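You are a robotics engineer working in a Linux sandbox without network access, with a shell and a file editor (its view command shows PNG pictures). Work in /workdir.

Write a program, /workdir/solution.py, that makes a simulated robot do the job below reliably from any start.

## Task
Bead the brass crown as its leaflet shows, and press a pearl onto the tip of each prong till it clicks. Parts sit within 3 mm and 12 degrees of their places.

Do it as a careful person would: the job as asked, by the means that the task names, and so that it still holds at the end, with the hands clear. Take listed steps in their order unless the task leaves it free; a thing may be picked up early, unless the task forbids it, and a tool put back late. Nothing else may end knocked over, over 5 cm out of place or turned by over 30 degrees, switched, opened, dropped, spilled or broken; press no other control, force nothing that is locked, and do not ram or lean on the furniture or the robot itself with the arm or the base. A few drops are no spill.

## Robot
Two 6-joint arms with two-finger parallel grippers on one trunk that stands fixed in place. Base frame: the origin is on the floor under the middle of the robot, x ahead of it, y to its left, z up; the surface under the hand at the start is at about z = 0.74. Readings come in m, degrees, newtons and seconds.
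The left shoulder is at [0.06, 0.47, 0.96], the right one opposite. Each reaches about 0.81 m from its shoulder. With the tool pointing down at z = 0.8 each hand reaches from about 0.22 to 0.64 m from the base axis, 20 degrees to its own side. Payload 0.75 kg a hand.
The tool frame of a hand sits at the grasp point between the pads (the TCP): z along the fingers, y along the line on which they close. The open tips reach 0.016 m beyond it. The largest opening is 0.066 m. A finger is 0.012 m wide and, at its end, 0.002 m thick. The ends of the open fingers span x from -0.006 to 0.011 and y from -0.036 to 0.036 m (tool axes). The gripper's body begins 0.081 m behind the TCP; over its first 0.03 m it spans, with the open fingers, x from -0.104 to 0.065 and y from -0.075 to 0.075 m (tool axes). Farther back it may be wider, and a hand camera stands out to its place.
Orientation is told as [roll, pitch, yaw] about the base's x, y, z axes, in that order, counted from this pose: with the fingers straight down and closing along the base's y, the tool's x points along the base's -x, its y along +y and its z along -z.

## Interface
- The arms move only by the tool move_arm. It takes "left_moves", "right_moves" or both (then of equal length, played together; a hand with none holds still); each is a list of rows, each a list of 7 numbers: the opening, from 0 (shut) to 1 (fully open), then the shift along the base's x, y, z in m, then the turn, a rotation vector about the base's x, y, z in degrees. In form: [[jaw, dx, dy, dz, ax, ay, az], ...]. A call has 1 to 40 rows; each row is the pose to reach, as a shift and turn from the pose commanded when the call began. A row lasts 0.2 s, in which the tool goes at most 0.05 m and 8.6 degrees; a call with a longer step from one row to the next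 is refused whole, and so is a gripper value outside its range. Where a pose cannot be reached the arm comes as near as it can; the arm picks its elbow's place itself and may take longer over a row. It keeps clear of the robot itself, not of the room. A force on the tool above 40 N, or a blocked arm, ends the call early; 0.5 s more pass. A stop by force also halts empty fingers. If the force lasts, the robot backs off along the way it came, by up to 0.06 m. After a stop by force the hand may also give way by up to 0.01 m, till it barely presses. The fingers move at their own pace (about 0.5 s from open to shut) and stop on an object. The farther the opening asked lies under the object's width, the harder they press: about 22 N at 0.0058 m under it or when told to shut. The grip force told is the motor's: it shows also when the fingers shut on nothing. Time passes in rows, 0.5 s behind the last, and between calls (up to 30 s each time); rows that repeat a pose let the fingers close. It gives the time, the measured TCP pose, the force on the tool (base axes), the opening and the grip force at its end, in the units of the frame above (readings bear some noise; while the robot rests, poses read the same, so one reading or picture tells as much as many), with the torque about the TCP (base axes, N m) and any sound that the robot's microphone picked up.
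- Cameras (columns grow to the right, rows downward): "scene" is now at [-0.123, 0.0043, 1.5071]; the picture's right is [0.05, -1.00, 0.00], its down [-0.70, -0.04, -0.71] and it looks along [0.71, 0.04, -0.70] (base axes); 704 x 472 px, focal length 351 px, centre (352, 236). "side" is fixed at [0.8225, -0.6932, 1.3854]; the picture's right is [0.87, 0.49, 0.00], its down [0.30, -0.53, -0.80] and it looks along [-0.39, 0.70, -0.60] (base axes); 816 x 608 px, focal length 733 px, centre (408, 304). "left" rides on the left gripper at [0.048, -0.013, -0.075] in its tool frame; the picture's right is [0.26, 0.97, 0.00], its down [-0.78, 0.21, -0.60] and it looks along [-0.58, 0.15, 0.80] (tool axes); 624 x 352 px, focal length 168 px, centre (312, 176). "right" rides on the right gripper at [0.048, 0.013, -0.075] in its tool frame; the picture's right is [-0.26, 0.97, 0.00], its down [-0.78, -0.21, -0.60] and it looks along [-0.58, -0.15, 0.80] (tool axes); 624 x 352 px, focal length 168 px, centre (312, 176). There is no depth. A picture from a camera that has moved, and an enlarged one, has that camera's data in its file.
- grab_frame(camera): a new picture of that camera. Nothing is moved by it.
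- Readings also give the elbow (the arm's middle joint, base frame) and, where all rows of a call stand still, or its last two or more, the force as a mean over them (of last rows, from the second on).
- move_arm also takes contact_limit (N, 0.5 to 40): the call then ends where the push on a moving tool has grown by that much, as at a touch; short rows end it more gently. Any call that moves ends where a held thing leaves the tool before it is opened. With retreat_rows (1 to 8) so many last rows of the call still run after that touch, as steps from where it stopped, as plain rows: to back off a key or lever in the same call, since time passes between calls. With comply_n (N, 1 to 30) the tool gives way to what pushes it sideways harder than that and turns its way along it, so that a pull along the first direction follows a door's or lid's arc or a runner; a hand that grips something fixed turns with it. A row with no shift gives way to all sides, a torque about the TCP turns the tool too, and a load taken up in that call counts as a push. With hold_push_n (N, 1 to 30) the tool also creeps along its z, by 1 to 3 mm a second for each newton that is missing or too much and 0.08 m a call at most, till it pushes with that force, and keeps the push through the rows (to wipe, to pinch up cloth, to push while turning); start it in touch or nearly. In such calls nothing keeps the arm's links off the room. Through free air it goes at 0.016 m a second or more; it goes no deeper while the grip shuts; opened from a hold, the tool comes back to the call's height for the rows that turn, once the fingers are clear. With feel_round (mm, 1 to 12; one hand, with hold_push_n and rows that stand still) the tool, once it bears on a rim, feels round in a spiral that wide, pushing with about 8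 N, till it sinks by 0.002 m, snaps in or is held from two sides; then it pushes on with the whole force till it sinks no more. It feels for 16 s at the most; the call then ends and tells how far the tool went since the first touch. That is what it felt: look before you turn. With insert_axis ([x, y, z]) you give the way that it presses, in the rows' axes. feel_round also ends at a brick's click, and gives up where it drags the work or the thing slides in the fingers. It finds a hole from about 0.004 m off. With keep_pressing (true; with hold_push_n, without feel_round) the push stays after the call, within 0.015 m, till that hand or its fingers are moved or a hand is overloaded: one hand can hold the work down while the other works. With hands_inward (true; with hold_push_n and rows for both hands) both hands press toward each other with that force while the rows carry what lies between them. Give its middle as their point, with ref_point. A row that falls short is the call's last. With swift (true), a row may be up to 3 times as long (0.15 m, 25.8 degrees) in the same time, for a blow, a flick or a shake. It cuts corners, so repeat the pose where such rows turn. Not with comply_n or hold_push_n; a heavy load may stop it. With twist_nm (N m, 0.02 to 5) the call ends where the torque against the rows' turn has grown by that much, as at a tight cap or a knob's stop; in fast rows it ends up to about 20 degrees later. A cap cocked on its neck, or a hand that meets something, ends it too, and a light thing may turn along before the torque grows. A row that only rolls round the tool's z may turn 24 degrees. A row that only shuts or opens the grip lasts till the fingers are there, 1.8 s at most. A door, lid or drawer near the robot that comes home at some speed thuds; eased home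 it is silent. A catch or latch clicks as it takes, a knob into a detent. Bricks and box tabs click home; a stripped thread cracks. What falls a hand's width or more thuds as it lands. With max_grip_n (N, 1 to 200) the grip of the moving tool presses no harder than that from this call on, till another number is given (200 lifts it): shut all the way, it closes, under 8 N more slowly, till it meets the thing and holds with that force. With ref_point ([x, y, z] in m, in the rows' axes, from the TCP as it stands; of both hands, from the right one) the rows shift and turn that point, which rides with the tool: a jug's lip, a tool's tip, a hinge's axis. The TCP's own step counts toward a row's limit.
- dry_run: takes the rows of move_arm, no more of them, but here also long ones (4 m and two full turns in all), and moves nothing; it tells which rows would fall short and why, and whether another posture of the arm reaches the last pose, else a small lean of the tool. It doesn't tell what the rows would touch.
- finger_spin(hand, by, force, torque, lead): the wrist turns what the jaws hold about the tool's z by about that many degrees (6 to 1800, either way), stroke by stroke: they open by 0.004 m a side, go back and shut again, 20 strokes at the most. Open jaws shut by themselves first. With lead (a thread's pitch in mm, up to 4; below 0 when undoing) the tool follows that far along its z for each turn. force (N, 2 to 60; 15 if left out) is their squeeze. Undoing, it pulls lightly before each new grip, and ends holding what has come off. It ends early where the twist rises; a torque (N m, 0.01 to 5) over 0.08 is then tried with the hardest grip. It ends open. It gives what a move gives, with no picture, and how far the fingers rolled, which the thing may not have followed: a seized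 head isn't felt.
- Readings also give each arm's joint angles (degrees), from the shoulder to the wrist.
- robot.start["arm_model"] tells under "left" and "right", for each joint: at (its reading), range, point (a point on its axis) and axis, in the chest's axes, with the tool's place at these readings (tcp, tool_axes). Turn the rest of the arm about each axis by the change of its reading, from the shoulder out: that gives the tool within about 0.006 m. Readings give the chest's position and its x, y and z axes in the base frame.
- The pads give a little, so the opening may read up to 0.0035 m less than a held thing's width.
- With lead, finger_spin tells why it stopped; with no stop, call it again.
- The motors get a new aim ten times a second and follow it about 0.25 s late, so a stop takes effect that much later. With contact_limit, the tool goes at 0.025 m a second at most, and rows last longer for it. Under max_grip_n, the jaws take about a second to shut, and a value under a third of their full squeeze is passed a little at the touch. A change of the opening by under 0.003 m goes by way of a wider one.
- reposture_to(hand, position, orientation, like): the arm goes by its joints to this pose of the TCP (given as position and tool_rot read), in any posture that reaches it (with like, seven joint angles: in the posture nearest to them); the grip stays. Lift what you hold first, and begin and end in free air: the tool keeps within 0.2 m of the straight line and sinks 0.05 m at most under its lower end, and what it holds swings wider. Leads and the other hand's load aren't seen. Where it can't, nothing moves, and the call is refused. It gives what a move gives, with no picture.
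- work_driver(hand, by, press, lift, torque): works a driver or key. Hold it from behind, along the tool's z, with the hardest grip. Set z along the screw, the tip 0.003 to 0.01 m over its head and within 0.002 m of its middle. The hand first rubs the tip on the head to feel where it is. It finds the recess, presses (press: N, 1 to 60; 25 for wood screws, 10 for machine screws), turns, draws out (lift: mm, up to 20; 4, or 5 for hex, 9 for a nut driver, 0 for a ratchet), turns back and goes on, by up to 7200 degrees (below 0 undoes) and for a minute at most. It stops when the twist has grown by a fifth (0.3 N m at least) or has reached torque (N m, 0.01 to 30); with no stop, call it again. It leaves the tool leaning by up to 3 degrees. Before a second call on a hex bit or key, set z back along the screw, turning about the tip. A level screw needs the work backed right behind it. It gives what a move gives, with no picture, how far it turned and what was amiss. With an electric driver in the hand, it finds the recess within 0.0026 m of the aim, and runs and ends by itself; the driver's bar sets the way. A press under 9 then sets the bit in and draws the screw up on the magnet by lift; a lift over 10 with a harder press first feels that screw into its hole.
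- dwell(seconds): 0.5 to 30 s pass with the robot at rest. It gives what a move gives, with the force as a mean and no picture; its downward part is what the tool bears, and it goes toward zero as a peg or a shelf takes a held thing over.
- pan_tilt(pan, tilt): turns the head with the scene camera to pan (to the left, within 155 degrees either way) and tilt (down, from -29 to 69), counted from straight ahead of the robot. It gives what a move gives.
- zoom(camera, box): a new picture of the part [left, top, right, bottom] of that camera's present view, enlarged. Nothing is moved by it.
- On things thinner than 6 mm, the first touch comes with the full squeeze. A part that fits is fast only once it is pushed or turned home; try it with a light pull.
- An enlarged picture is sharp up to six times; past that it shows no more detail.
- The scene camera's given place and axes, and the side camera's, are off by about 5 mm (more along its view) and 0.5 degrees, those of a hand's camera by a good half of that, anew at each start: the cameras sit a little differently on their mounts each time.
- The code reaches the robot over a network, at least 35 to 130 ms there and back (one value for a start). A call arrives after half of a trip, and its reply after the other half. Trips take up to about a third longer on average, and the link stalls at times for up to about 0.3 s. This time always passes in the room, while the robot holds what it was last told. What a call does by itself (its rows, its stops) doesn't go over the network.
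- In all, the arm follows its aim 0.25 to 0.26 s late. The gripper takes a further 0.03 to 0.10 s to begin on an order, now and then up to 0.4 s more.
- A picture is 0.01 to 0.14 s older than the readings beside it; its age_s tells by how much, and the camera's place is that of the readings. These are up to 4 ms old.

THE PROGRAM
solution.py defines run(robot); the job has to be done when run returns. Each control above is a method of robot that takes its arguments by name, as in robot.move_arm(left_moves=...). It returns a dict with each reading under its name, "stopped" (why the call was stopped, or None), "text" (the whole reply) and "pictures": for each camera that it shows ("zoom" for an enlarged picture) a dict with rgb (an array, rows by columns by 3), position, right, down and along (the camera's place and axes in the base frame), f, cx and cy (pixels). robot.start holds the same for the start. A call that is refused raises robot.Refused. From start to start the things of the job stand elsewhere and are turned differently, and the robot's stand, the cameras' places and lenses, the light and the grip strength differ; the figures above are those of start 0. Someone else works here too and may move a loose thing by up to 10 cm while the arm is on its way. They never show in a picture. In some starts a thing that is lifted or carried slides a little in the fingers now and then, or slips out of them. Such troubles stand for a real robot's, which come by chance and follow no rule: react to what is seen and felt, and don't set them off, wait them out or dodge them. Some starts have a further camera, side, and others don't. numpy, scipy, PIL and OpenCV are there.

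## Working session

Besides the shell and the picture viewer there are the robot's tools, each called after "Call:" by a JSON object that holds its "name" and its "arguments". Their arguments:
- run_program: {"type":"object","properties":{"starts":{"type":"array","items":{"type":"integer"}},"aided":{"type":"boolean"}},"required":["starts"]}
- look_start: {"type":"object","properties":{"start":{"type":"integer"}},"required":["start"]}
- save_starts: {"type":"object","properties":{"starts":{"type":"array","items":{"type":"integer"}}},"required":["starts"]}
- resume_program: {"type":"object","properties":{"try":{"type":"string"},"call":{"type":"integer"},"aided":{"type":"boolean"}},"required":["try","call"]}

Start 0 reads:
time: 0.0
left_position: [0.3369, 0.1043, 0.9736]
left_tool_rot: [0.7, 0.4, -0.2]
left_force: [-0.9, 0.8, -0.3]
left_torque: [0.02, 0.04, 0.02]
left_finger_gap: 0.0661
left_grip_force: 0.1
left_joint angles: [52.9, 21.4, 0.0, 77.1, 0.0, 82.3, 52.6]
left_elbow: [0.1601, 0.3388, 1.2214]
right_position: [0.3291, -0.1264, 1.0282]
right_tool_rot: [-0.7, 0.6, 0.2]
right_force: [-0.3, -0.1, 0.3]
right_torque: [-0.08, 0.02, 0.02]
right_finger_gap: 0.0659
right_grip_force: 0.1
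right_joint angles: [51.9, 15.9, 0.0, 74.9, 0.1, 90.1, 51.7]
right_elbow: [0.145, -0.359, 1.2345]
chest position: [-0.0, 0.0001, 0.96]
chest axes: [[1.0, 0.0, 0.0], [0.0, 1.0, 0.0], [0.0, 0.0, 1.0]]
head pan, tilt: [2.9, 44.6]
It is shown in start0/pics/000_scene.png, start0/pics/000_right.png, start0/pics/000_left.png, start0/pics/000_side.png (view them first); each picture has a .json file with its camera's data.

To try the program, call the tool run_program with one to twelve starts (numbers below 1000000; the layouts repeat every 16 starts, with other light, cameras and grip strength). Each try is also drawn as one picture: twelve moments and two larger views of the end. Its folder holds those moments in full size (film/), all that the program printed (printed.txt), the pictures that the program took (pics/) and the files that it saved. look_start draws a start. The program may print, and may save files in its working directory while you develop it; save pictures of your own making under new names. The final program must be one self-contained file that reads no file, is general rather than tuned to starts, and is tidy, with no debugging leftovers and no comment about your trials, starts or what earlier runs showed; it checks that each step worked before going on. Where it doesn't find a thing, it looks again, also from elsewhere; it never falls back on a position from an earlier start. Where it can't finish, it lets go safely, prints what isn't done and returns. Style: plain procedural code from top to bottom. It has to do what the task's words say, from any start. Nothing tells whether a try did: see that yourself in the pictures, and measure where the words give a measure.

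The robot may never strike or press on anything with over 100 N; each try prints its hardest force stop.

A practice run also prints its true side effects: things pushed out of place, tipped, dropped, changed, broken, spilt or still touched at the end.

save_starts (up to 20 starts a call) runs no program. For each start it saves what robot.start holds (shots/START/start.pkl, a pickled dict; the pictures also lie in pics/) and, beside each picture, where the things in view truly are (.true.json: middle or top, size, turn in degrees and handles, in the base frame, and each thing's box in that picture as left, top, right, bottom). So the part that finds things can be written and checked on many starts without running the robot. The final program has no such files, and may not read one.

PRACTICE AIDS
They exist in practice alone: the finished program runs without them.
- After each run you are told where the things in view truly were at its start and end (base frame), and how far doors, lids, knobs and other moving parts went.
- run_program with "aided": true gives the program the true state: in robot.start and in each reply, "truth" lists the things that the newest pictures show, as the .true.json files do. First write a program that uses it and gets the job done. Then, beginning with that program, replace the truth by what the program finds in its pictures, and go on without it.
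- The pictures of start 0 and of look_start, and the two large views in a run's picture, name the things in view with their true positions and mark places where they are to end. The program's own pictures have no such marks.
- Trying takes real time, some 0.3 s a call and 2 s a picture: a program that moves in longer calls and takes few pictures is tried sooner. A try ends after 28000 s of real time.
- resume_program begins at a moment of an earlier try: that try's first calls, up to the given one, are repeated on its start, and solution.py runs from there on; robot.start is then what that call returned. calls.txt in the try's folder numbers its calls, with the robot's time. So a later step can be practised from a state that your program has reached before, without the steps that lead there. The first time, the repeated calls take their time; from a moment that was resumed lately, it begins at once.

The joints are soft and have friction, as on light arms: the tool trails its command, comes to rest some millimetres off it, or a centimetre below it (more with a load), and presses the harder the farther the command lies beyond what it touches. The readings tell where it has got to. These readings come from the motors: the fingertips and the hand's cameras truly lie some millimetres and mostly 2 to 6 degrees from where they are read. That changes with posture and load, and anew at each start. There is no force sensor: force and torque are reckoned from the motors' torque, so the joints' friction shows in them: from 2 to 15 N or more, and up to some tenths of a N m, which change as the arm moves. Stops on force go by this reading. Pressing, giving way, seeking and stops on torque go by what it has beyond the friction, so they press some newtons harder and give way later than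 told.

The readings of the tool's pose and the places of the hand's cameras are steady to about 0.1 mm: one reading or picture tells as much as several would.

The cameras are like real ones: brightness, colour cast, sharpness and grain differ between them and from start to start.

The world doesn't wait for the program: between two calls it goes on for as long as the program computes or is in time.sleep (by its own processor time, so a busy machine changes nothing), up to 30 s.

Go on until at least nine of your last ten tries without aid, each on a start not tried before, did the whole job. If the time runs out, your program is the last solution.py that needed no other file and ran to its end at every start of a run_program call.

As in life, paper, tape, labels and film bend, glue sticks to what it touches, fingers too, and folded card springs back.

```bash
cd /workdir; ls -laR . | head -50; cat start0/pics/*.json; nproc; free -g; python3 -c "import cv2, scipy, numpy; print(cv2.__version__, scipy.__version__, numpy.__version__)"
```

```text
.:
total 16
drwxr-xr-x  4 agent agent 4096 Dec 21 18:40 .
drwxr-xr-x 22 root  root  4096 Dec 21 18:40 ..
drwxr-xr-x  2 agent agent 4096 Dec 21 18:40 pics
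drwxr-xr-x  3 agent agent 4096 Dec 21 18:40 start0

./pics:
total 8
drwxr-xr-x 2 agent agent 4096 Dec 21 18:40 .
drwxr-xr-x 4 agent agent 4096 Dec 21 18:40 ..

./start0:
total 12
drwxr-xr-x 3 agent agent 4096 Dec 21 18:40 .
drwxr-xr-x 4 agent agent 4096 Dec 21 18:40 ..
drwxr-xr-x 2 agent agent 4096 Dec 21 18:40 pics

./start0/pics:
total 1716
drwxr-xr-x 2 agent agent   4096 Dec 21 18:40 .
drwxr-xr-x 3 agent agent   4096 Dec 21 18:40 ..
-rw-r--r-- 1 agent agent    195 Jan  1  1970 000_left.json
-rw-r--r-- 1 agent agent 261540 Jan  1  1970 000_left.png
-rw-r--r-- 1 agent agent    200 Jan  1  1970 000_right.json
-rw-r--r-- 1 agent agent 322359 Jan  1  1970 000_right.png
-rw-r--r-- 1 agent agent    198 Jan  1  1970 000_scene.json
-rw-r--r-- 1 agent agent 463947 Jan  1  1970 000_scene.png
-rw-r--r-- 1 agent agent    196 Jan  1  1970 000_side.json
-rw-r--r-- 1 agent agent 677891 Jan  1  1970 000_side.png
{"position": [0.2901, 0.0918, 1.0479], "right": [-0.2507, 0.968, 0.0119], "down": [0.7811, 0.195, 0.5932], "along": [0.572, 0.1581, -0.8049], "f": 167.8, "cx": 312.0, "cy": 176.0, "age_s": 0.035}{"position": [0.2801, -0.1129, 1.1034], "right": [0.2535, 0.9672, -0.0154], "down": [0.7821, -0.1955, 0.5917], "along": [0.5693, -0.162, -0.8061], "f": 167.8, "cx": 312.0, "cy": 176.0, "age_s": 0.041}{"position": [-0.123, 0.0043, 1.5071], "right": [0.0514, -0.9987, 0.0], "down": [-0.7016, -0.0361, -0.7116], "along": [0.7107, 0.0366, -0.7026], "f": 351.1, "cx": 352.0, "cy": 236.0, "age_s": 0.039}{"position": [0.8225, -0.6932, 1.3854], "right": [0.8718, 0.4899, 0.0], "down": [0.2956, -0.526, -0.7974], "along": [-0.3907, 0.6952, -0.6034], "f": 733.3, "cx": 408.0, "cy": 304.0, "age_s": 0.03}2
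               total        used        free      shared  buff/cache   available
Mem:               3           0           3           0           0           3
Swap:              0           0           0
4.12.0 1.16.1 2.3.5
```

View /workdir/start0/pics/000_scene.png

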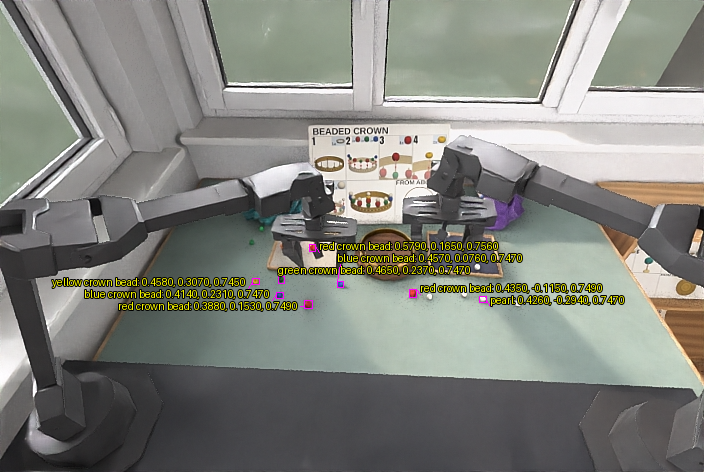

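View /workdir/start0/pics/000_side.png

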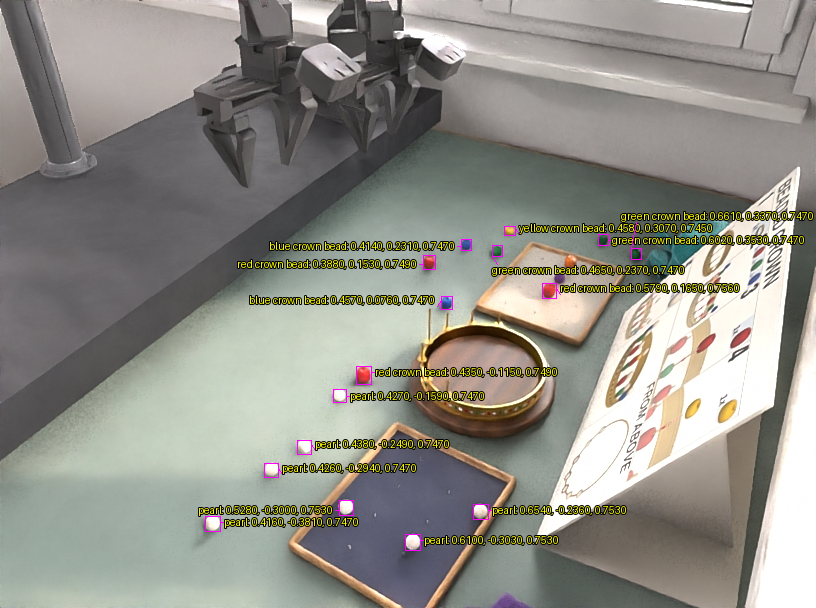

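View /workdir/start0/pics/000_left.png

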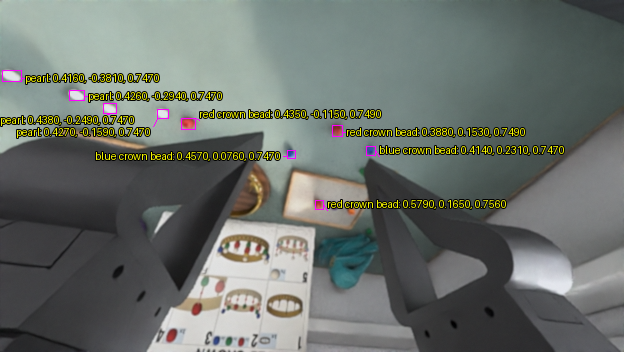

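View /workdir/start0/pics/000_right.png

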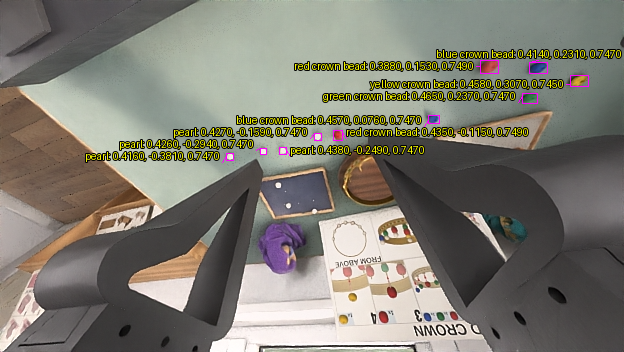

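Call:
{"name": "save_starts", "arguments": {"starts": [0,1,2,3,4,5,6,7,8,9,10,11,12,13,14,15]}}

```text
shots/0: start.pkl, pics/000_scene.true.json, pics/000_right.true.json, pics/000_left.true.json, pics/000_side.true.json
shots/1: start.pkl, pics/000_scene.true.json, pics/000_right.true.json, pics/000_left.true.json, pics/000_side.true.json
shots/2: start.pkl, pics/000_scene.true.json, pics/000_right.true.json, pics/000_left.true.json, pics/000_side.true.json
shots/3: start.pkl, pics/000_scene.true.json, pics/000_right.true.json, pics/000_left.true.json, pics/000_side.true.json
shots/4: start.pkl, pics/000_scene.true.json, pics/000_right.true.json, pics/000_left.true.json, pics/000_side.true.json
shots/5: start.pkl, pics/000_scene.true.json, pics/000_right.true.json, pics/000_left.true.json, pics/000_side.true.json
shots/6: start.pkl, pics/000_scene.true.json, pics/000_right.true.json, pics/000_left.true.json, pics/000_side.true.json
shots/7: start.pkl, pics/000_scene.true.json, pics/000_right.true.json, pics/000_left.true.json, pics/000_side.true.json
shots/8: start.pkl, pics/000_scene.true.json, pics/000_right.true.json, pics/000_left.true.json, pics/000_side.true.json
shots/9: start.pkl, pics/000_scene.true.json, pics/000_right.true.json, pics/000_left.true.json, pics/000_side.true.json
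shots/10: start.pkl, pics/000_scene.true.json, pics/000_right.true.json, pics/000_left.true.json, pics/000_side.true.json
shots/11: start.pkl, pics/000_scene.true.json, pics/000_right.true.json, pics/000_left.true.json, pics/000_side.true.json
shots/12: start.pkl, pics/000_scene.true.json, pics/000_right.true.json, pics/000_left.true.json, pics/000_side.true.json
shots/13: start.pkl, pics/000_scene.true.json, pics/000_right.true.json, pics/000_left.true.json, pics/000_side.true.json
shots/14: start.pkl, pics/000_scene.true.json, pics/000_right.true.json, pics/000_left.true.json, pics/000_side.true.json
shots/15: start.pkl, pics/000_scene.true.json, pics/000_right.true.json, pics/000_left.true.json, pics/000_side.true.json
```

```bash
cd /workdir; ls shots/0 shots/0/pics; cat shots/0/pics/000_side.true.json; echo; python3 -c "
import pickle
s=pickle.load(open('shots/0/start.pkl','rb'))
for k,v in s.items():
    if k=='pictures':
        for c,p in v.items(): print(c,{a:(b if a!='rgb' else b.shape) for a,b in p.items()})
    else: print(k,v)
"
```

```text
shots/0:
pics
start.pkl

shots/0/pics:
000_left.json
000_left.png
000_left.true.json
000_right.json
000_right.png
000_right.true.json
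000_scene.json
000_scene.png
000_scene.true.json
000_side.json
000_side.png
000_side.true.json
{"time_s": 0.0, "things": [{"name": "blue crown bead", "centre": [0.414, 0.231, 0.747], "size": [0.016, 0.015, 0.015], "yaw": -51.0, "tilt": 0, "foot_top_z": [0.74, 0.755], "box": [461, 239, 471, 250]}, {"name": "green crown bead", "centre": [0.465, 0.237, 0.747], "size": [0.016, 0.015, 0.015], "yaw": 153.0, "tilt": 0, "foot_top_z": [0.74, 0.755], "box": [492, 245, 502, 256]}, {"name": "red crown bead", "centre": [0.388, 0.153, 0.749], "size": [0.019, 0.018, 0.019], "yaw": 123.0, "tilt": 0, "foot_top_z": [0.74, 0.759], "box": [423, 255, 435, 269]}, {"name": "green crown bead", "centre": [0.602, 0.353, 0.747], "size": [0.016, 0.015, 0.015], "yaw": 108.0, "tilt": 0, "foot_top_z": [0.74, 0.755], "box": [598, 234, 608, 245]}, {"name": "red crown bead", "centre": [0.435, -0.115, 0.749], "size": [0.019, 0.018, 0.019], "yaw": -16.0, "tilt": 0, "foot_top_z": [0.74, 0.759], "box": [356, 366, 371, 384]}, {"name": "yellow crown bead", "centre": [0.458, 0.307, 0.745], "size": [0.017, 0.016, 0.011], "yaw": -120.0, "tilt": 0, "foot_top_z": [0.74, 0.751], "box": [504, 226, 515, 235]}, {"name": "red crown bead", "centre": [0.579, 0.165, 0.756], "size": [0.019, 0.018, 0.019], "yaw": 46.0, "tilt": 0, "foot_top_z": [0.746, 0.765], "box": [542, 283, 556, 298]}, {"name": "green crown bead", "centre": [0.661, 0.337, 0.747], "size": [0.016, 0.015, 0.015], "yaw": 171.0, "tilt": 0, "foot_top_z": [0.74, 0.755], "box": [631, 248, 641, 259]}, {"name": "blue crown bead", "centre": [0.457, 0.076, 0.747], "size": [0.016, 0.015, 0.015], "yaw": 129.0, "tilt": 0, "foot_top_z": [0.74, 0.755], "box": [441, 296, 452, 309]}, {"name": "pearl", "centre": [0.61, -0.303, 0.753], "size": [0.016, 0.016, 0.014], "yaw": -147.0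, "tilt": 0, "foot_top_z": [0.746, 0.759], "box": [405, 534, 420, 550]}, {"name": "pearl", "centre": [0.528, -0.3, 0.753], "size": [0.016, 0.016, 0.014], "yaw": 169.0, "tilt": 0, "foot_top_z": [0.746, 0.759], "box": [339, 500, 353, 515]}, {"name": "pearl", "centre": [0.426, -0.294, 0.747], "size": [0.016, 0.016, 0.014], "yaw": 79.0, "tilt": 0, "foot_top_z": [0.74, 0.754], "box": [264, 463, 278, 477]}, {"name": "pearl", "centre": [0.654, -0.236, 0.753], "size": [0.016, 0.016, 0.014], "yaw": -150.0, "tilt": 0, "foot_top_z": [0.746, 0.759], "box": [473, 504, 488, 519]}, {"name": "pearl", "centre": [0.438, -0.249, 0.747], "size": [0.016, 0.016, 0.014], "yaw": -5.0, "tilt": 0, "foot_top_z": [0.74, 0.754], "box": [297, 440, 311, 454]}, {"name": "pearl", "centre": [0.427, -0.159, 0.747], "size": [0.016, 0.016, 0.014], "yaw": 171.0, "tilt": 0, "foot_top_z": [0.74, 0.754], "box": [333, 389, 346, 402]}, {"name": "pearl", "centre": [0.416, -0.381, 0.747], "size": [0.016, 0.016, 0.014], "yaw": 136.0, "tilt": 0, "foot_top_z": [0.74, 0.754], "box": [205, 516, 220, 531]}]}
stopped None
text time: 0.0
left_position: [0.3369, 0.1043, 0.9736]
left_tool_rot: [0.7, 0.4, -0.2]
left_force: [-0.9, 0.8, -0.3]
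left_torque: [0.02, 0.04, 0.02]
left_finger_gap: 0.0661
left_grip_force: 0.1
left_joint angles: [52.9, 21.4, 0.0, 77.1, 0.0, 82.3, 52.6]
left_elbow: [0.1601, 0.3388, 1.2214]
right_position: [0.3291, -0.1264, 1.0282]
right_tool_rot: [-0.7, 0.6, 0.2]
right_force: [-0.3, -0.1, 0.3]
right_torque: [-0.08, 0.02, 0.02]
right_finger_gap: 0.0659
right_grip_force: 0.1
right_joint angles: [51.9, 15.9, 0.0, 74.9, 0.1, 90.1, 51.7]
right_elbow: [0.145, -0.359, 1.2345]
chest position: [-0.0, 0.0001, 0.96]
chest axes: [[1.0, 0.0, 0.0], [0.0, 1.0, 0.0], [0.0, 0.0, 1.0]]
head pan, tilt: [2.9, 44.6]
time 0.0
left_position [0.3369, 0.1043, 0.9736]
left_tool_rot [0.7, 0.4, -0.2]
left_force [-0.9, 0.8, -0.3]
left_torque [0.02, 0.04, 0.02]
left_finger_gap 0.0661
left_grip_force 0.1
left_joint angles [52.9, 21.4, 0.0, 77.1, 0.0, 82.3, 52.6]
left_elbow [0.1601, 0.3388, 1.2214]
right_position [0.3291, -0.1264, 1.0282]
right_tool_rot [-0.7, 0.6, 0.2]
right_force [-0.3, -0.1, 0.3]
right_torque [-0.08, 0.02, 0.02]
right_finger_gap 0.0659
right_grip_force 0.1
right_joint angles [51.9, 15.9, 0.0, 74.9, 0.1, 90.1, 51.7]
right_elbow [0.145, -0.359, 1.2345]
chest position [-0.0, 0.0001, 0.96]
chest axes [[1.0, 0.0, 0.0], [0.0, 1.0, 0.0], [0.0, 0.0, 1.0]]
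head pan, tilt [2.9, 44.6]
scene {'position': array([-0.123 ,  0.0043,  1.5071]), 'right': array([ 0.0514, -0.9987,  0.    ]), 'down': array([-0.7016, -0.0361, -0.7116]), 'along': array([ 0.7107,  0.0366, -0.7026]), 'f': 351.1, 'cx': 352.0, 'cy': 236.0, 'age_s': 0.039, 'rgb': (472, 704, 3)}
right {'position': array([ 0.2801, -0.1129,  1.1034]), 'right': array([ 0.2535,  0.9672, -0.0154]), 'down': array([ 0.7821, -0.1955,  0.5917]), 'along': array([ 0.5693, -0.162 , -0.8061]), 'f': 167.8, 'cx': 312.0, 'cy': 176.0, 'age_s': 0.041, 'rgb': (352, 624, 3)}
left {'position': array([0.2901, 0.0918, 1.0479]), 'right': array([-0.2507,  0.968 ,  0.0119]), 'down': array([0.7811, 0.195 , 0.5932]), 'along': array([ 0.572 ,  0.1581, -0.8049]), 'f': 167.8, 'cx': 312.0, 'cy': 176.0, 'age_s': 0.035, 'rgb': (352, 624, 3)}
side {'position': array([ 0.8225, -0.6932,  1.3854]), 'right': array([0.8718, 0.4899, 0.    ]), 'down': array([ 0.2956, -0.526 , -0.7974]), 'along': array([-0.3907,  0.6952, -0.6034]), 'f': 733.3, 'cx': 408.0, 'cy': 304.0, 'age_s': 0.03, 'rgb': (608, 816, 3)}
arm_model {'left': {'at': [52.87, 21.44, 0.0, 77.05, -0.02, 82.33, 52.6], 'range': [[-175.0, 175.0], [-104.0, 70.0], [0.0, 0.0], [2.0, 178.0], [-175.0, 175.0], [-105.0, 126.0], [-175.0, 175.0]], 'point': [[0.06, 0.47, -0.048], [0.06, 0.47, 0.0], [0.06, 0.47, 0.0], [0.1596, 0.3384, 0.2575], [0.279, 0.1807, 0.2279], [0.3387, 0.1018, 0.2132], [0.3378, 0.103, 0.1085]], 'axis': [[0.0, 0.0, -1.0], [0.7973, 0.6036, 0.0], [0.0, 0.0, 0.0], [0.7973, 0.6036, 0.0], [-0.5969, 0.7886, 0.1476], [0.7974, 0.6035, 0.0004], [0.0083, -0.0117, 0.9999]], 'slides': [False, False, False, False, False, False, False], 'tcp': [0.3371, 0.1041, 0.0135], 'tool_axes': [[-1.0, 0.0041, 0.0076], [0.0042, 0.9999, 0.0117], [-0.0075, 0.0117, -0.9999]]},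 'right': {'at': [51.91, 15.94, 0.0, 74.9, 0.07, 90.11, 51.65], 'range': [[-175.0, 175.0], [-104.0, 70.0], [0.0, 0.0], [2.0, 178.0], [-175.0, 175.0], [-105.0, 126.0], [-175.0, 175.0]], 'point': [[0.06, -0.47, -0.0481], [0.06, -0.47, 0.0], [0.06, -0.47, 0.0], [0.1461, -0.3601, 0.2721], [0.2695, -0.2027, 0.2692], [0.3312, -0.124, 0.2678], [0.33, -0.1253, 0.163]], 'axis': [[0.0, 0.0, 1.0], [-0.787, 0.6169, 0.0], [0.0, 0.0, 0.0], [-0.787, 0.6169, 0.0], [0.6169, 0.7869, -0.0145], [-0.787, 0.6169, 0.0012], [-0.0111, -0.0121, -0.9999]], 'slides': [False, False, False, False, False, False, False], 'tcp': [0.3291, -0.1265, 0.068], 'tool_axes': [[-0.9999, -0.0036, 0.0103], [-0.0037, 0.9999, -0.0121], [-0.0103, -0.0121, -0.9999]]}}
```

View /workdir/shots/0/pics/000_side.png

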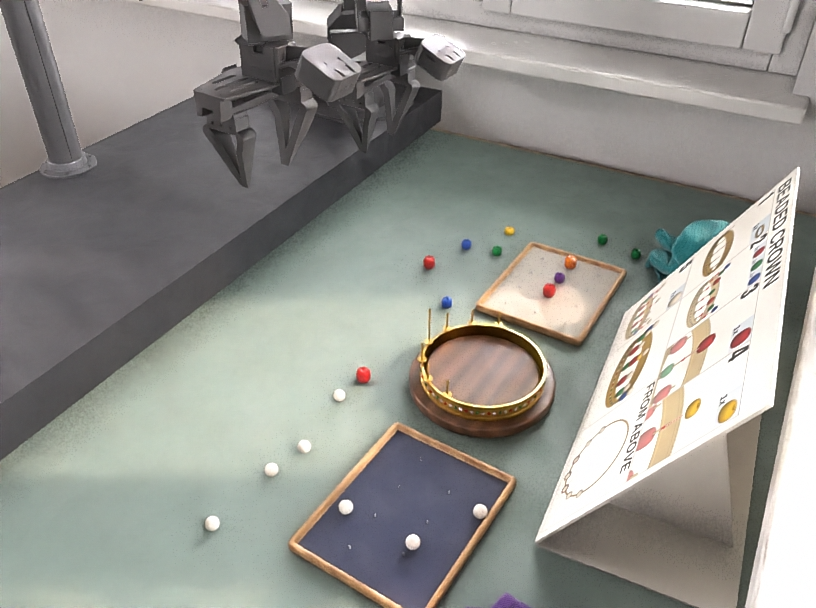

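```bash
cd /workdir; python3 -c "
import pickle,json,cv2,numpy as np
ims=[];ims2=[]
for i in range(16):
    s=pickle.load(open(f'shots/{i}/start.pkl','rb'))
    P=s['pictures']
    print(i,list(P),s['left_position'],s['right_position'],s['chest position'],s['head pan, tilt'],P['scene']['position'],P['scene']['f'],P['left']['f'],P['right']['f'],P['scene']['rgb'].shape,P['left']['rgb'].shape, P['side']['position'] if 'side' in P else None)
    ims.append(cv2.resize(P['scene']['rgb'],(704,472)))
    ims2.append(cv2.resize(P['side']['rgb'],(816,608)) if 'side' in P else np.zeros((608,816,3),np.uint8))
for k in range(4):
    m=np.vstack([np.hstack(ims[4*k:4*k+2]),np.hstack(ims[4*k+2:4*k+4])]);cv2.imwrite(f'pics/sc{k}.png',m[...,::-1])
    m=np.vstack([np.hstack(ims2[4*k:4*k+2]),np.hstack(ims2[4*k+2:4*k+4])]);cv2.imwrite(f'pics/sd{k}.png',m[...,::-1])
for i in range(16):
    T={}
    for c in ['scene','side','left','right']:
        try: d=json.load(open(f'shots/{i}/pics/000_{c}.true.json'))
        except: continue
        for t in d['things']: T[(t['name'],tuple(t['centre']))]=t
    print(i)
    print('  '+'; '.join(f'{k[0].replace(\" crown bead\",\"\")} {k[1][0]:.2f},{k[1][1]:.2f},{k[1][2]:.3f}'+(f' TILT{T[k][\"tilt\"]}' if T[k]['tilt'] else '') for k in sorted(T)))
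"
```

```text
0 ['scene', 'right', 'left', 'side'] [0.3369, 0.1043, 0.9736] [0.3291, -0.1264, 1.0282] [-0.0, 0.0001, 0.96] [2.9, 44.6] [-0.123   0.0043  1.5071] 351.1 167.8 167.8 (472, 704, 3) (352, 624, 3) [ 0.8225 -0.6932  1.3854]
1 ['scene', 'right', 'left', 'side'] [0.3454, 0.0694, 0.9726] [0.3319, -0.2533, 1.0394] [0.0001, -0.0001, 0.9598] [7.5, 42.9] [-0.1222  0.0112  1.5096] 279.3 167.8 167.8 (472, 704, 3) (352, 624, 3) [ 0.8266 -0.0247  1.776 ]
2 ['scene', 'right', 'left', 'side'] [0.362, 0.2072, 1.0316] [0.3347, -0.1113, 1.0502] [0.0001, -0.0001, 0.9601] [-5.6, 46.5] [-0.1249 -0.0081  1.5044] 344.2 167.8 167.8 (472, 704, 3) (352, 624, 3) [ 0.8901 -0.3302  1.5834]
3 ['scene', 'right', 'left', 'side'] [0.3038, 0.1812, 1.0925] [0.3421, -0.0829, 1.0154] [-0.0001, 0.0001, 0.96] [11.9, 40.1] [-0.1212  0.0181  1.5138] 345.0 167.8 167.8 (472, 704, 3) (352, 624, 3) [ 0.7767 -0.0068  1.8086]
4 ['scene', 'right', 'left', 'side'] [0.2596, 0.1283, 1.1018] [0.3272, -0.1321, 1.0187] [0.0001, 0.0002, 0.9599] [3.0, 41.1] [-0.1201  0.0046  1.5124] 332.3 167.8 167.8 (472, 704, 3) (352, 624, 3) [ 0.781  -0.6255  1.4409]
5 ['scene', 'right', 'left', 'side'] [0.2632, 0.1202, 1.0664] [0.3888, -0.1492, 0.9731] [-0.0, 0.0001, 0.96] [-16.3, 40.4] [-0.123  -0.0245  1.5135] 263.3 167.8 167.8 (472, 704, 3) (352, 624, 3) [ 0.0427 -0.8267  1.2096]
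6 ['scene', 'right', 'left', 'side'] [0.2784, 0.0759, 1.0612] [0.3733, -0.1848, 1.0039] [-0.0, 0.0002, 0.96] [-7.4, 53.9] [-0.1323 -0.0096  1.4941] 292.4 167.8 167.8 (472, 704, 3) (352, 624, 3) [ 0.2467 -0.1502  1.8054]
7 ['scene', 'right', 'left', 'side'] [0.3269, 0.132, 0.998] [0.3377, -0.0997, 1.0432] [-0.0, 0.0001, 0.9599] [-6.8, 55.2] [-0.1337 -0.0088  1.4924] 324.6 167.8 167.8 (472, 704, 3) (352, 624, 3) [ 0.0562 -0.738   1.4158]
8 ['scene', 'right', 'left', 'side'] [0.3528, 0.2242, 1.0739] [0.281, -0.0643, 1.0617] [-0.0001, -0.0, 0.9599] [-8.7, 55.6] [-0.1344 -0.0111  1.492 ] 291.2 167.8 167.8 (472, 704, 3) (352, 624, 3) [ 0.0377 -0.7403  1.1402]
9 ['scene', 'right', 'left', 'side'] [0.3287, 0.1285, 1.0175] [0.3823, -0.1652, 0.9736] [-0.0001, 0.0001, 0.96] [7.3, 56.0] [-0.1346  0.0093  1.4913] 362.0 167.8 167.8 (472, 704, 3) (352, 624, 3) [ 0.1164 -0.4595  1.6443]
10 ['scene', 'right', 'left', 'side'] [0.4105, 0.2743, 1.0337] [0.2796, -0.0681, 1.0476] [0.0001, -0.0002, 0.9601] [-9.2, 56.2] [-0.1352 -0.0117  1.4912] 305.0 167.8 167.8 (472, 704, 3) (352, 624, 3) [ 0.0563 -0.787   1.1545]
11 ['scene', 'right', 'left', 'side'] [0.3198, 0.1499, 1.0258] [0.2737, -0.0909, 1.08] [-0.0, 0.0001, 0.9602] [5.4, 44.5] [-0.1231  0.008   1.5072] 358.9 167.8 167.8 (472, 704, 3) (352, 624, 3) [ 0.3048 -0.6573  1.4374]
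12 ['scene', 'right', 'left', 'side'] [0.3455, 0.0695, 0.9726] [0.373, -0.1863, 1.0031] [-0.0, -0.0001, 0.96] [0.4, 60.1] [-1.3860e-01  4.0000e-04  1.4865e+00] 317.7 167.8 167.8 (472, 704, 3) (352, 624, 3) [ 0.1691 -0.9084  1.1499]
13 ['scene', 'right', 'left', 'side'] [0.3677, 0.1973, 0.9999] [0.3322, -0.1174, 0.9948] [0.0001, -0.0001, 0.9599] [-11.4, 44.7] [-0.1246 -0.0167  1.5069] 306.7 167.8 167.8 (472, 704, 3) (352, 624, 3) [ 0.1482 -0.9498  1.1038]
14 ['scene', 'right', 'left', 'side'] [0.3106, 0.1674, 1.0418] [0.2712, -0.0983, 1.0565] [-0.0001, 0.0002, 0.96] [10.2, 56.2] [-0.1354  0.0127  1.4911] 323.9 167.8 167.8 (472, 704, 3) (352, 624, 3) [ 0.1731 -0.7413  1.0878]
15 ['scene', 'right', 'left', 'side'] [0.2603, 0.1267, 1.0962] [0.3381, -0.0987, 0.9731] [-0.0001, -0.0002, 0.96] [9.0, 55.5] [-0.1343  0.0114  1.4921] 290.3 167.8 167.8 (472, 704, 3) (352, 624, 3) [0.2476 0.2494 1.7568]
0
  blue 0.41,0.23,0.747; blue 0.46,0.08,0.747; green 0.47,0.24,0.747; green 0.60,0.35,0.747; green 0.66,0.34,0.747; pearl 0.42,-0.38,0.747; pearl 0.43,-0.29,0.747; pearl 0.43,-0.16,0.747; pearl 0.44,-0.25,0.747; pearl 0.53,-0.30,0.753; pearl 0.61,-0.30,0.753; pearl 0.65,-0.24,0.753; red 0.39,0.15,0.749; red 0.43,-0.12,0.749; red 0.58,0.17,0.756; yellow 0.46,0.31,0.745
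1
  blue 0.36,0.28,0.747; blue 0.44,0.00,0.747; green 0.46,0.23,0.747; green 0.49,0.35,0.747; green 0.62,0.23,0.753; pearl 0.35,-0.23,0.747; pearl 0.40,-0.26,0.747; pearl 0.45,-0.04,0.747; pearl 0.45,-0.34,0.747; pearl 0.52,-0.23,0.753; pearl 0.55,-0.36,0.753; pearl 0.65,-0.41,0.747; red 0.35,-0.01,0.749; red 0.35,0.09,0.749; red 0.71,0.22,0.749; yellow 0.41,-0.04,0.745
2
  blue 0.39,0.26,0.747; blue 0.54,0.27,0.753; green 0.44,0.12,0.747; green 0.52,0.16,0.747; green 0.62,0.22,0.754 TILT2; pearl 0.36,-0.11,0.747; pearl 0.40,0.01,0.747; pearl 0.40,-0.28,0.747; pearl 0.42,-0.17,0.747; pearl 0.51,-0.07,0.747; pearl 0.54,-0.23,0.753; pearl 0.55,-0.14,0.753; red 0.59,0.43,0.749 TILT180; red 0.64,0.43,0.749; red 0.70,0.37,0.749 TILT180; yellow 0.54,0.33,0.751
3
  blue 0.43,0.20,0.747; blue 0.65,0.24,0.753; green 0.43,0.32,0.747; green 0.45,0.14,0.747; green 0.46,0.38,0.747; pearl 0.39,0.03,0.747; pearl 0.41,-0.23,0.747; pearl 0.41,-0.32,0.747; pearl 0.50,-0.11,0.753; pearl 0.61,-0.35,0.747; pearl 0.63,-0.15,0.753; pearl 0.67,-0.23,0.747; red 0.34,0.33,0.749; red 0.47,0.44,0.749; red 0.57,0.41,0.749; yellow 0.65,0.46,0.745
4
  blue 0.50,0.17,0.747; blue 0.62,0.47,0.747; green 0.40,0.23,0.747; green 0.42,0.33,0.747; green 0.61,0.17,0.747; pearl 0.37,-0.27,0.747; pearl 0.37,0.02,0.747; pearl 0.41,-0.34,0.747; pearl 0.43,-0.23,0.747; pearl 0.46,-0.08,0.747; pearl 0.51,-0.15,0.753; pearl 0.57,-0.25,0.753; red 0.44,0.27,0.749; red 0.62,0.29,0.755; red 0.69,0.36,0.749; yellow 0.47,0.49,0.745
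5
  blue 0.43,0.10,0.747; blue 0.48,0.36,0.747; green 0.44,0.15,0.747; green 0.45,-0.01,0.747; green 0.55,0.39,0.747; pearl 0.35,-0.26,0.747; pearl 0.41,-0.13,0.747; pearl 0.44,-0.19,0.747; pearl 0.45,-0.43,0.747; pearl 0.53,-0.44,0.747; pearl 0.56,-0.43,0.747; pearl 0.66,-0.17,0.747; red 0.34,0.14,0.749; red 0.53,0.26,0.756; red 0.60,0.34,0.749; yellow 0.45,-0.07,0.745
6
  blue 0.54,0.36,0.747; blue 0.63,0.23,0.753; green 0.39,0.10,0.747; green 0.40,-0.08,0.747; green 0.46,0.12,0.747; pearl 0.40,-0.34,0.747; pearl 0.41,-0.01,0.747; pearl 0.43,-0.44,0.747; pearl 0.44,-0.37,0.747; pearl 0.51,-0.24,0.753; pearl 0.63,-0.31,0.753; pearl 0.68,-0.27,0.747; red 0.53,0.12,0.755; red 0.53,0.23,0.755; red 0.65,0.10,0.755; yellow 0.41,0.19,0.745
7
  blue 0.53,0.35,0.747; blue 0.68,0.29,0.747; green 0.36,0.12,0.747; green 0.45,0.12,0.747; green 0.63,0.07,0.747; pearl 0.41,-0.25,0.747; pearl 0.42,0.06,0.747; pearl 0.42,-0.03,0.747; pearl 0.45,-0.10,0.747; pearl 0.51,-0.28,0.753; pearl 0.53,-0.45,0.747; pearl 0.62,-0.36,0.753; red 0.53,0.07,0.749; red 0.62,0.12,0.755; red 0.63,0.18,0.755; yellow 0.43,0.19,0.745
8
  blue 0.57,0.38,0.747; blue 0.66,0.26,0.747; green 0.36,0.22,0.747; green 0.44,0.16,0.747; green 0.62,0.38,0.747; pearl 0.39,-0.03,0.747; pearl 0.43,-0.10,0.747; pearl 0.44,0.03,0.747; pearl 0.48,-0.12,0.747; pearl 0.50,-0.34,0.753; pearl 0.61,-0.19,0.753; pearl 0.62,-0.13,0.747; red 0.52,0.30,0.755; red 0.56,0.23,0.755; red 0.63,0.12,0.749; yellow 0.47,0.27,0.745
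9
  blue 0.44,0.15,0.747; blue 0.60,0.17,0.753; green 0.39,0.23,0.747; green 0.47,0.28,0.747; green 0.52,0.39,0.747; pearl 0.41,-0.26,0.747; pearl 0.43,0.01,0.747; pearl 0.44,-0.15,0.747; pearl 0.52,-0.24,0.753; pearl 0.63,-0.28,0.753; pearl 0.64,-0.33,0.753; pearl 0.67,-0.27,0.747; red 0.41,0.29,0.749; red 0.55,0.22,0.755; red 0.56,0.40,0.749; yellow 0.67,0.25,0.745
10
  blue 0.43,0.26,0.747; blue 0.70,0.29,0.747; green 0.41,0.05,0.747; green 0.43,0.39,0.747; green 0.53,0.30,0.753; pearl 0.35,-0.13,0.747; pearl 0.45,-0.28,0.747; pearl 0.50,-0.38,0.747; pearl 0.53,-0.26,0.753; pearl 0.57,-0.08,0.747; pearl 0.58,-0.35,0.747; pearl 0.61,-0.21,0.753; red 0.41,0.01,0.749; red 0.62,0.27,0.756 TILT2; red 0.64,0.45,0.749; yellow 0.57,0.45,0.745
11
  blue 0.51,0.25,0.753; blue 0.56,0.35,0.747; green 0.54,0.14,0.753; green 0.58,0.16,0.753; green 0.71,0.22,0.747; pearl 0.36,-0.28,0.747; pearl 0.40,-0.10,0.747; pearl 0.41,-0.25,0.747; pearl 0.46,0.07,0.747; pearl 0.52,-0.33,0.753; pearl 0.58,-0.21,0.753; pearl 0.66,-0.27,0.747; red 0.45,0.11,0.749; red 0.51,0.18,0.755; red 0.64,0.32,0.749; yellow 0.53,0.08,0.745
12
  blue 0.57,0.37,0.747; blue 0.62,0.35,0.747; green 0.42,0.09,0.747; green 0.48,0.23,0.747; green 0.69,0.27,0.747; pearl 0.41,-0.02,0.747; pearl 0.43,-0.22,0.747; pearl 0.44,-0.27,0.747; pearl 0.51,-0.33,0.753; pearl 0.58,-0.46,0.747; pearl 0.62,-0.36,0.753; pearl 0.69,-0.29,0.747; red 0.41,-0.09,0.749; red 0.43,0.02,0.749; red 0.52,0.27,0.755; yellow 0.36,0.28,0.745
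13
  blue 0.41,-0.17,0.747; blue 0.61,0.33,0.747; green 0.57,0.34,0.747; green 0.62,0.12,0.753; green 0.66,0.37,0.747; pearl 0.33,-0.23,0.747; pearl 0.39,-0.31,0.747; pearl 0.41,-0.22,0.747; pearl 0.53,-0.32,0.753; pearl 0.53,-0.24,0.753; pearl 0.55,-0.18,0.753; pearl 0.58,-0.46,0.747; red 0.42,0.09,0.749; red 0.52,0.16,0.755; red 0.55,0.07,0.749; yellow 0.46,0.16,0.745
14
  blue 0.47,0.45,0.747; blue 0.64,0.43,0.747; green 0.37,0.27,0.747; green 0.41,0.05,0.747; green 0.46,0.19,0.747; pearl 0.38,-0.21,0.747; pearl 0.39,-0.15,0.747; pearl 0.42,-0.14,0.747; pearl 0.42,-0.21,0.747; pearl 0.47,-0.11,0.747; pearl 0.59,-0.22,0.753; pearl 0.60,-0.12,0.753; red 0.38,-0.03,0.749; red 0.52,0.33,0.755; red 0.58,0.44,0.749; yellow 0.42,0.32,0.745
15
  blue 0.47,0.42,0.747; blue 0.63,0.20,0.753; green 0.63,0.33,0.753; green 0.65,0.25,0.753; green 0.65,0.38,0.747; pearl 0.39,-0.13,0.747; pearl 0.40,-0.28,0.747; pearl 0.46,-0.34,0.747; pearl 0.46,-0.07,0.747; pearl 0.51,-0.19,0.753; pearl 0.53,-0.07,0.747; pearl 0.57,-0.11,0.753; red 0.39,0.19,0.749; red 0.44,0.25,0.749; red 0.45,0.35,0.749; yellow 0.43,0.19,0.745
```

View /workdir/pics/sd0.png

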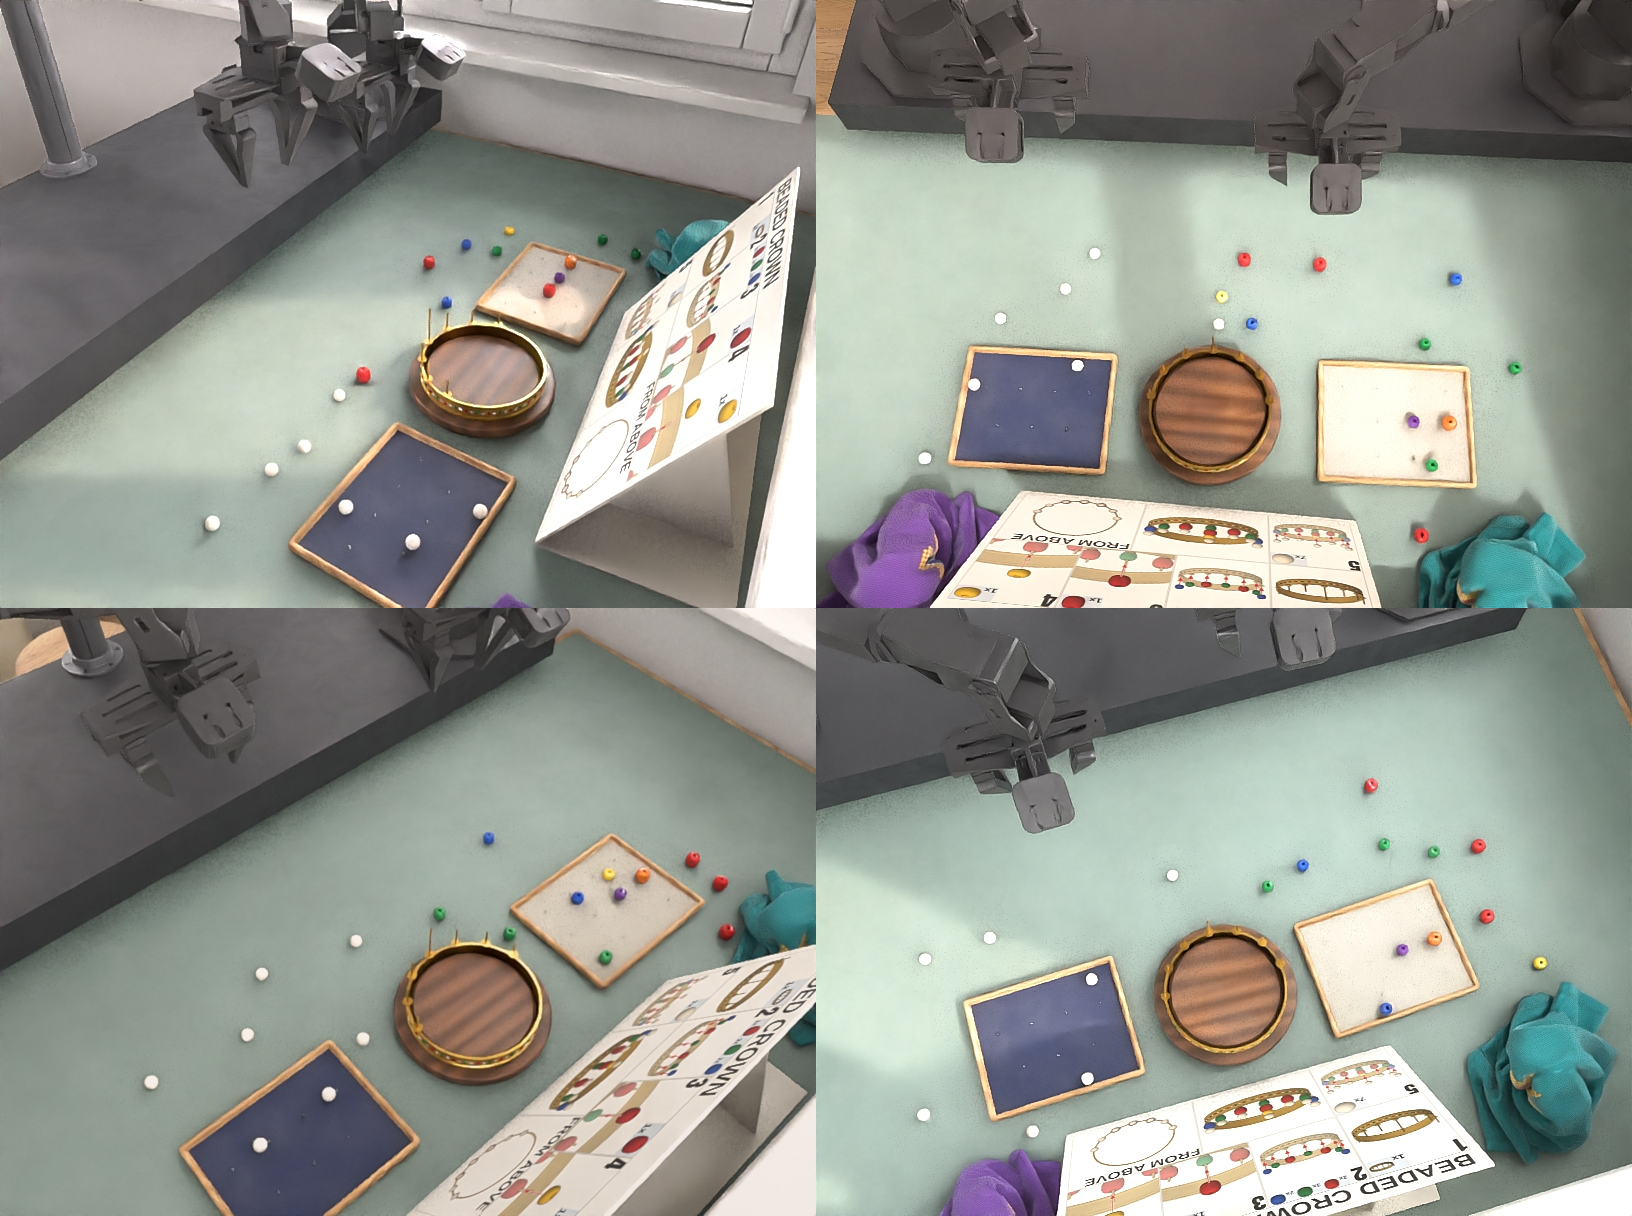

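```bash
cd /workdir; cat > solution.py <<'EOF'
import numpy as np
def run(robot):
    s=robot.start
    n=8
    L=[[1,0,0.25*(i+1)/n,0.05*(i+1)/n,0,0,0] for i in range(n)]
    R=[[1,0,-0.25*(i+1)/n,0.02*(i+1)/n,0,0,0] for i in range(n)]
    r=robot.move_arm(left_moves=L,right_moves=R)
    print(r['text']); print(list(r['pictures']))
    r=robot.grab_frame(camera='scene')
    print(r['text'])
    for box in ([295,115,465,230],[305,120,385,175],[375,120,455,175],[305,170,385,225],[375,170,455,225],[340,215,430,285],[230,230,350,310],[420,230,540,310]):
        r=robot.zoom(camera='scene',box=box)
        print(r['text'],{k:(v if k!='rgb' else v.shape) for k,v in r['pictures']['zoom'].items()})
    r=robot.zoom(camera='side',box=[400,290,560,440])
    r=robot.zoom(camera='side',box=[410,290,500,400])
EOF
```

```text
(no output)
```

Call:
{"name": "run_program", "arguments": {"starts": [0], "aided": true}}

```text
start 0: the program ran to its end; ended at 4 s after 12 calls; force stops 0; side effects: none; picture: runs/002_start0/film.png
truly, at the start (base frame, m): blue crown bead middle [0.414, 0.231, 0.747], turned -51.0 degrees; green crown bead middle [0.465, 0.237, 0.747], turned 153.0 degrees; red crown bead middle [0.388, 0.153, 0.749], turned 123.0 degrees; green crown bead middle [0.602, 0.353, 0.747], turned 108.0 degrees; red crown bead middle [0.435, -0.115, 0.749], turned -16.0 degrees; yellow crown bead middle [0.458, 0.307, 0.745], turned -120.0 degrees; red crown bead middle [0.579, 0.165, 0.756], turned 46.0 degrees; green crown bead middle [0.661, 0.337, 0.747], turned 171.0 degrees; blue crown bead middle [0.457, 0.076, 0.747], turned 129.0 degrees; pearl middle [0.61, -0.303, 0.753], turned -147.0 degrees; pearl middle [0.528, -0.3, 0.753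], turned 169.0 degrees; pearl middle [0.426, -0.294, 0.747], turned 79.0 degrees; pearl middle [0.654, -0.236, 0.753], turned -150.0 degrees; pearl middle [0.438, -0.249, 0.747], turned -5.0 degrees; pearl middle [0.427, -0.159, 0.747], turned 171.0 degrees; pearl middle [0.416, -0.381, 0.747], turned 136.0 degrees
truly, at the end (base frame, m): blue crown bead middle [0.414, 0.231, 0.747], turned -51.0 degrees; green crown bead middle [0.465, 0.237, 0.747], turned 153.0 degrees; red crown bead middle [0.388, 0.153, 0.749], turned 123.0 degrees; green crown bead middle [0.602, 0.353, 0.747], turned 108.0 degrees; red crown bead middle [0.435, -0.115, 0.749], turned -16.0 degrees; yellow crown bead middle [0.458, 0.307, 0.745], turned -120.0 degrees; red crown bead middle [0.579, 0.165, 0.756], turned 47.0 degrees; green crown bead middle [0.661, 0.337, 0.747], turned 171.0 degrees; blue crown bead middle [0.457, 0.076, 0.747], turned 129.0 degrees; pearl middle [0.61, -0.303, 0.753], turned -147.0 degrees; pearl middle [0.528, -0.3, 0.753], turned 169.0 degrees; pearl middle [0.426, -0.294, 0.747], turned 79.0 degrees; pearl middle [0.654, -0.236, 0.753], turned -150.0 degrees; pearl middle [0.438, -0.249, 0.747], turned -5.0 degrees; pearl middle [0.427, -0.159, 0.747], turned 171.0 degrees; pearl middle [0.416, -0.381, 0.747], turned 136.0 degrees
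0.0, 0.0, 1.0]]
head pan, tilt: [2.9, 44.6]
[]
taken
4.10 times; it has an f, cx and cy of its own {'position': array([-0.123 ,  0.0043,  1.5071]), 'right': array([ 0.0514, -0.9987,  0.    ]), 'down': array([-0.7016, -0.0361, -0.7116]), 'along': array([ 0.7107,  0.0366, -0.7026]), 'f': 1440.9, 'cx': 237.1, 'cy': 496.6, 'age_s': 0.03, 'rgb': (472, 704, 3)}
8.58 times; it has an f, cx and cy of its own {'position': array([-0.123 ,  0.0043,  1.5071]), 'right': array([ 0.0514, -0.9987,  0.    ]), 'down': array([-0.7016, -0.0361, -0.7116]), 'along': array([ 0.7107,  0.0366, -0.7026]), 'f': 3012.7, 'cx': 412.1, 'cy': 995.5, 'age_s': 0.05, 'rgb': (472, 704, 3)}
8.58 times; it has an f, cx and cy of its own {'position': array([-0.123 ,  0.0043,  1.5071]), 'right': array([ 0.0514, -0.9987,  0.    ]), 'down': array([-0.7016, -0.0361, -0.7116]), 'along': array([ 0.7107,  0.0366, -0.7026]), 'f': 3012.7, 'cx': -188.7, 'cy': 995.5, 'age_s': 0.036, 'rgb': (472, 704, 3)}
8.58 times; it has an f, cx and cy of its own {'position': array([-0.123 ,  0.0043,  1.5071]), 'right': array([ 0.0514, -0.9987,  0.    ]), 'down': array([-0.7016, -0.0361, -0.7116]), 'along': array([ 0.7107,  0.0366, -0.7026]), 'f': 3012.7, 'cx': 412.1, 'cy': 566.4, 'age_s': 0.032, 'rgb': (472, 704, 3)}
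8.58 times; it has an f, cx and cy of its own {'position': array([-0.123 ,  0.0043,  1.5071]), 'right': array([ 0.0514, -0.9987,  0.    ]), 'down': array([-0.7016, -0.0361, -0.7116]), 'along': array([ 0.7107,  0.0366, -0.7026]), 'f': 3012.7, 'cx': -188.7, 'cy': 566.4, 'age_s': 0.028, 'rgb': (472, 704, 3)}
6.74 times; it has an f, cx and cy of its own {'position': array([-0.123 ,  0.0043,  1.5071]), 'right': array([ 0.0514, -0.9987,  0.    ]), 'down': array([-0.7016, -0.0361, -0.7116]), 'along': array([ 0.7107,  0.0366, -0.7026]), 'f': 2367.1, 'cx': 129.5, 'cy': 141.6, 'age_s': 0.048, 'rgb': (472, 704, 3)}
5.87 times; it has an f, cx and cy of its own {'position': array([-0.123 ,  0.0043,  1.5071]), 'right': array([ 0.0514, -0.9987,  0.    ]), 'down': array([-0.7016, -0.0361, -0.7116]), 'along': array([ 0.7107,  0.0366, -0.7026]), 'f': 2059.5, 'cx': 715.7, 'cy': 36.5, 'age_s': 0.034, 'rgb': (472, 704, 3)}
5.87 times; it has an f, cx and cy of its own {'position': array([-0.123 ,  0.0043,  1.5071]), 'right': array([ 0.0514, -0.9987,  0.    ]), 'down': array([-0.7016, -0.0361, -0.7116]), 'along': array([ 0.7107,  0.0366, -0.7026]), 'f': 2059.5, 'cx': -398.9, 'cy': 36.5, 'age_s': 0.031, 'rgb': (472, 704, 3)}
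```

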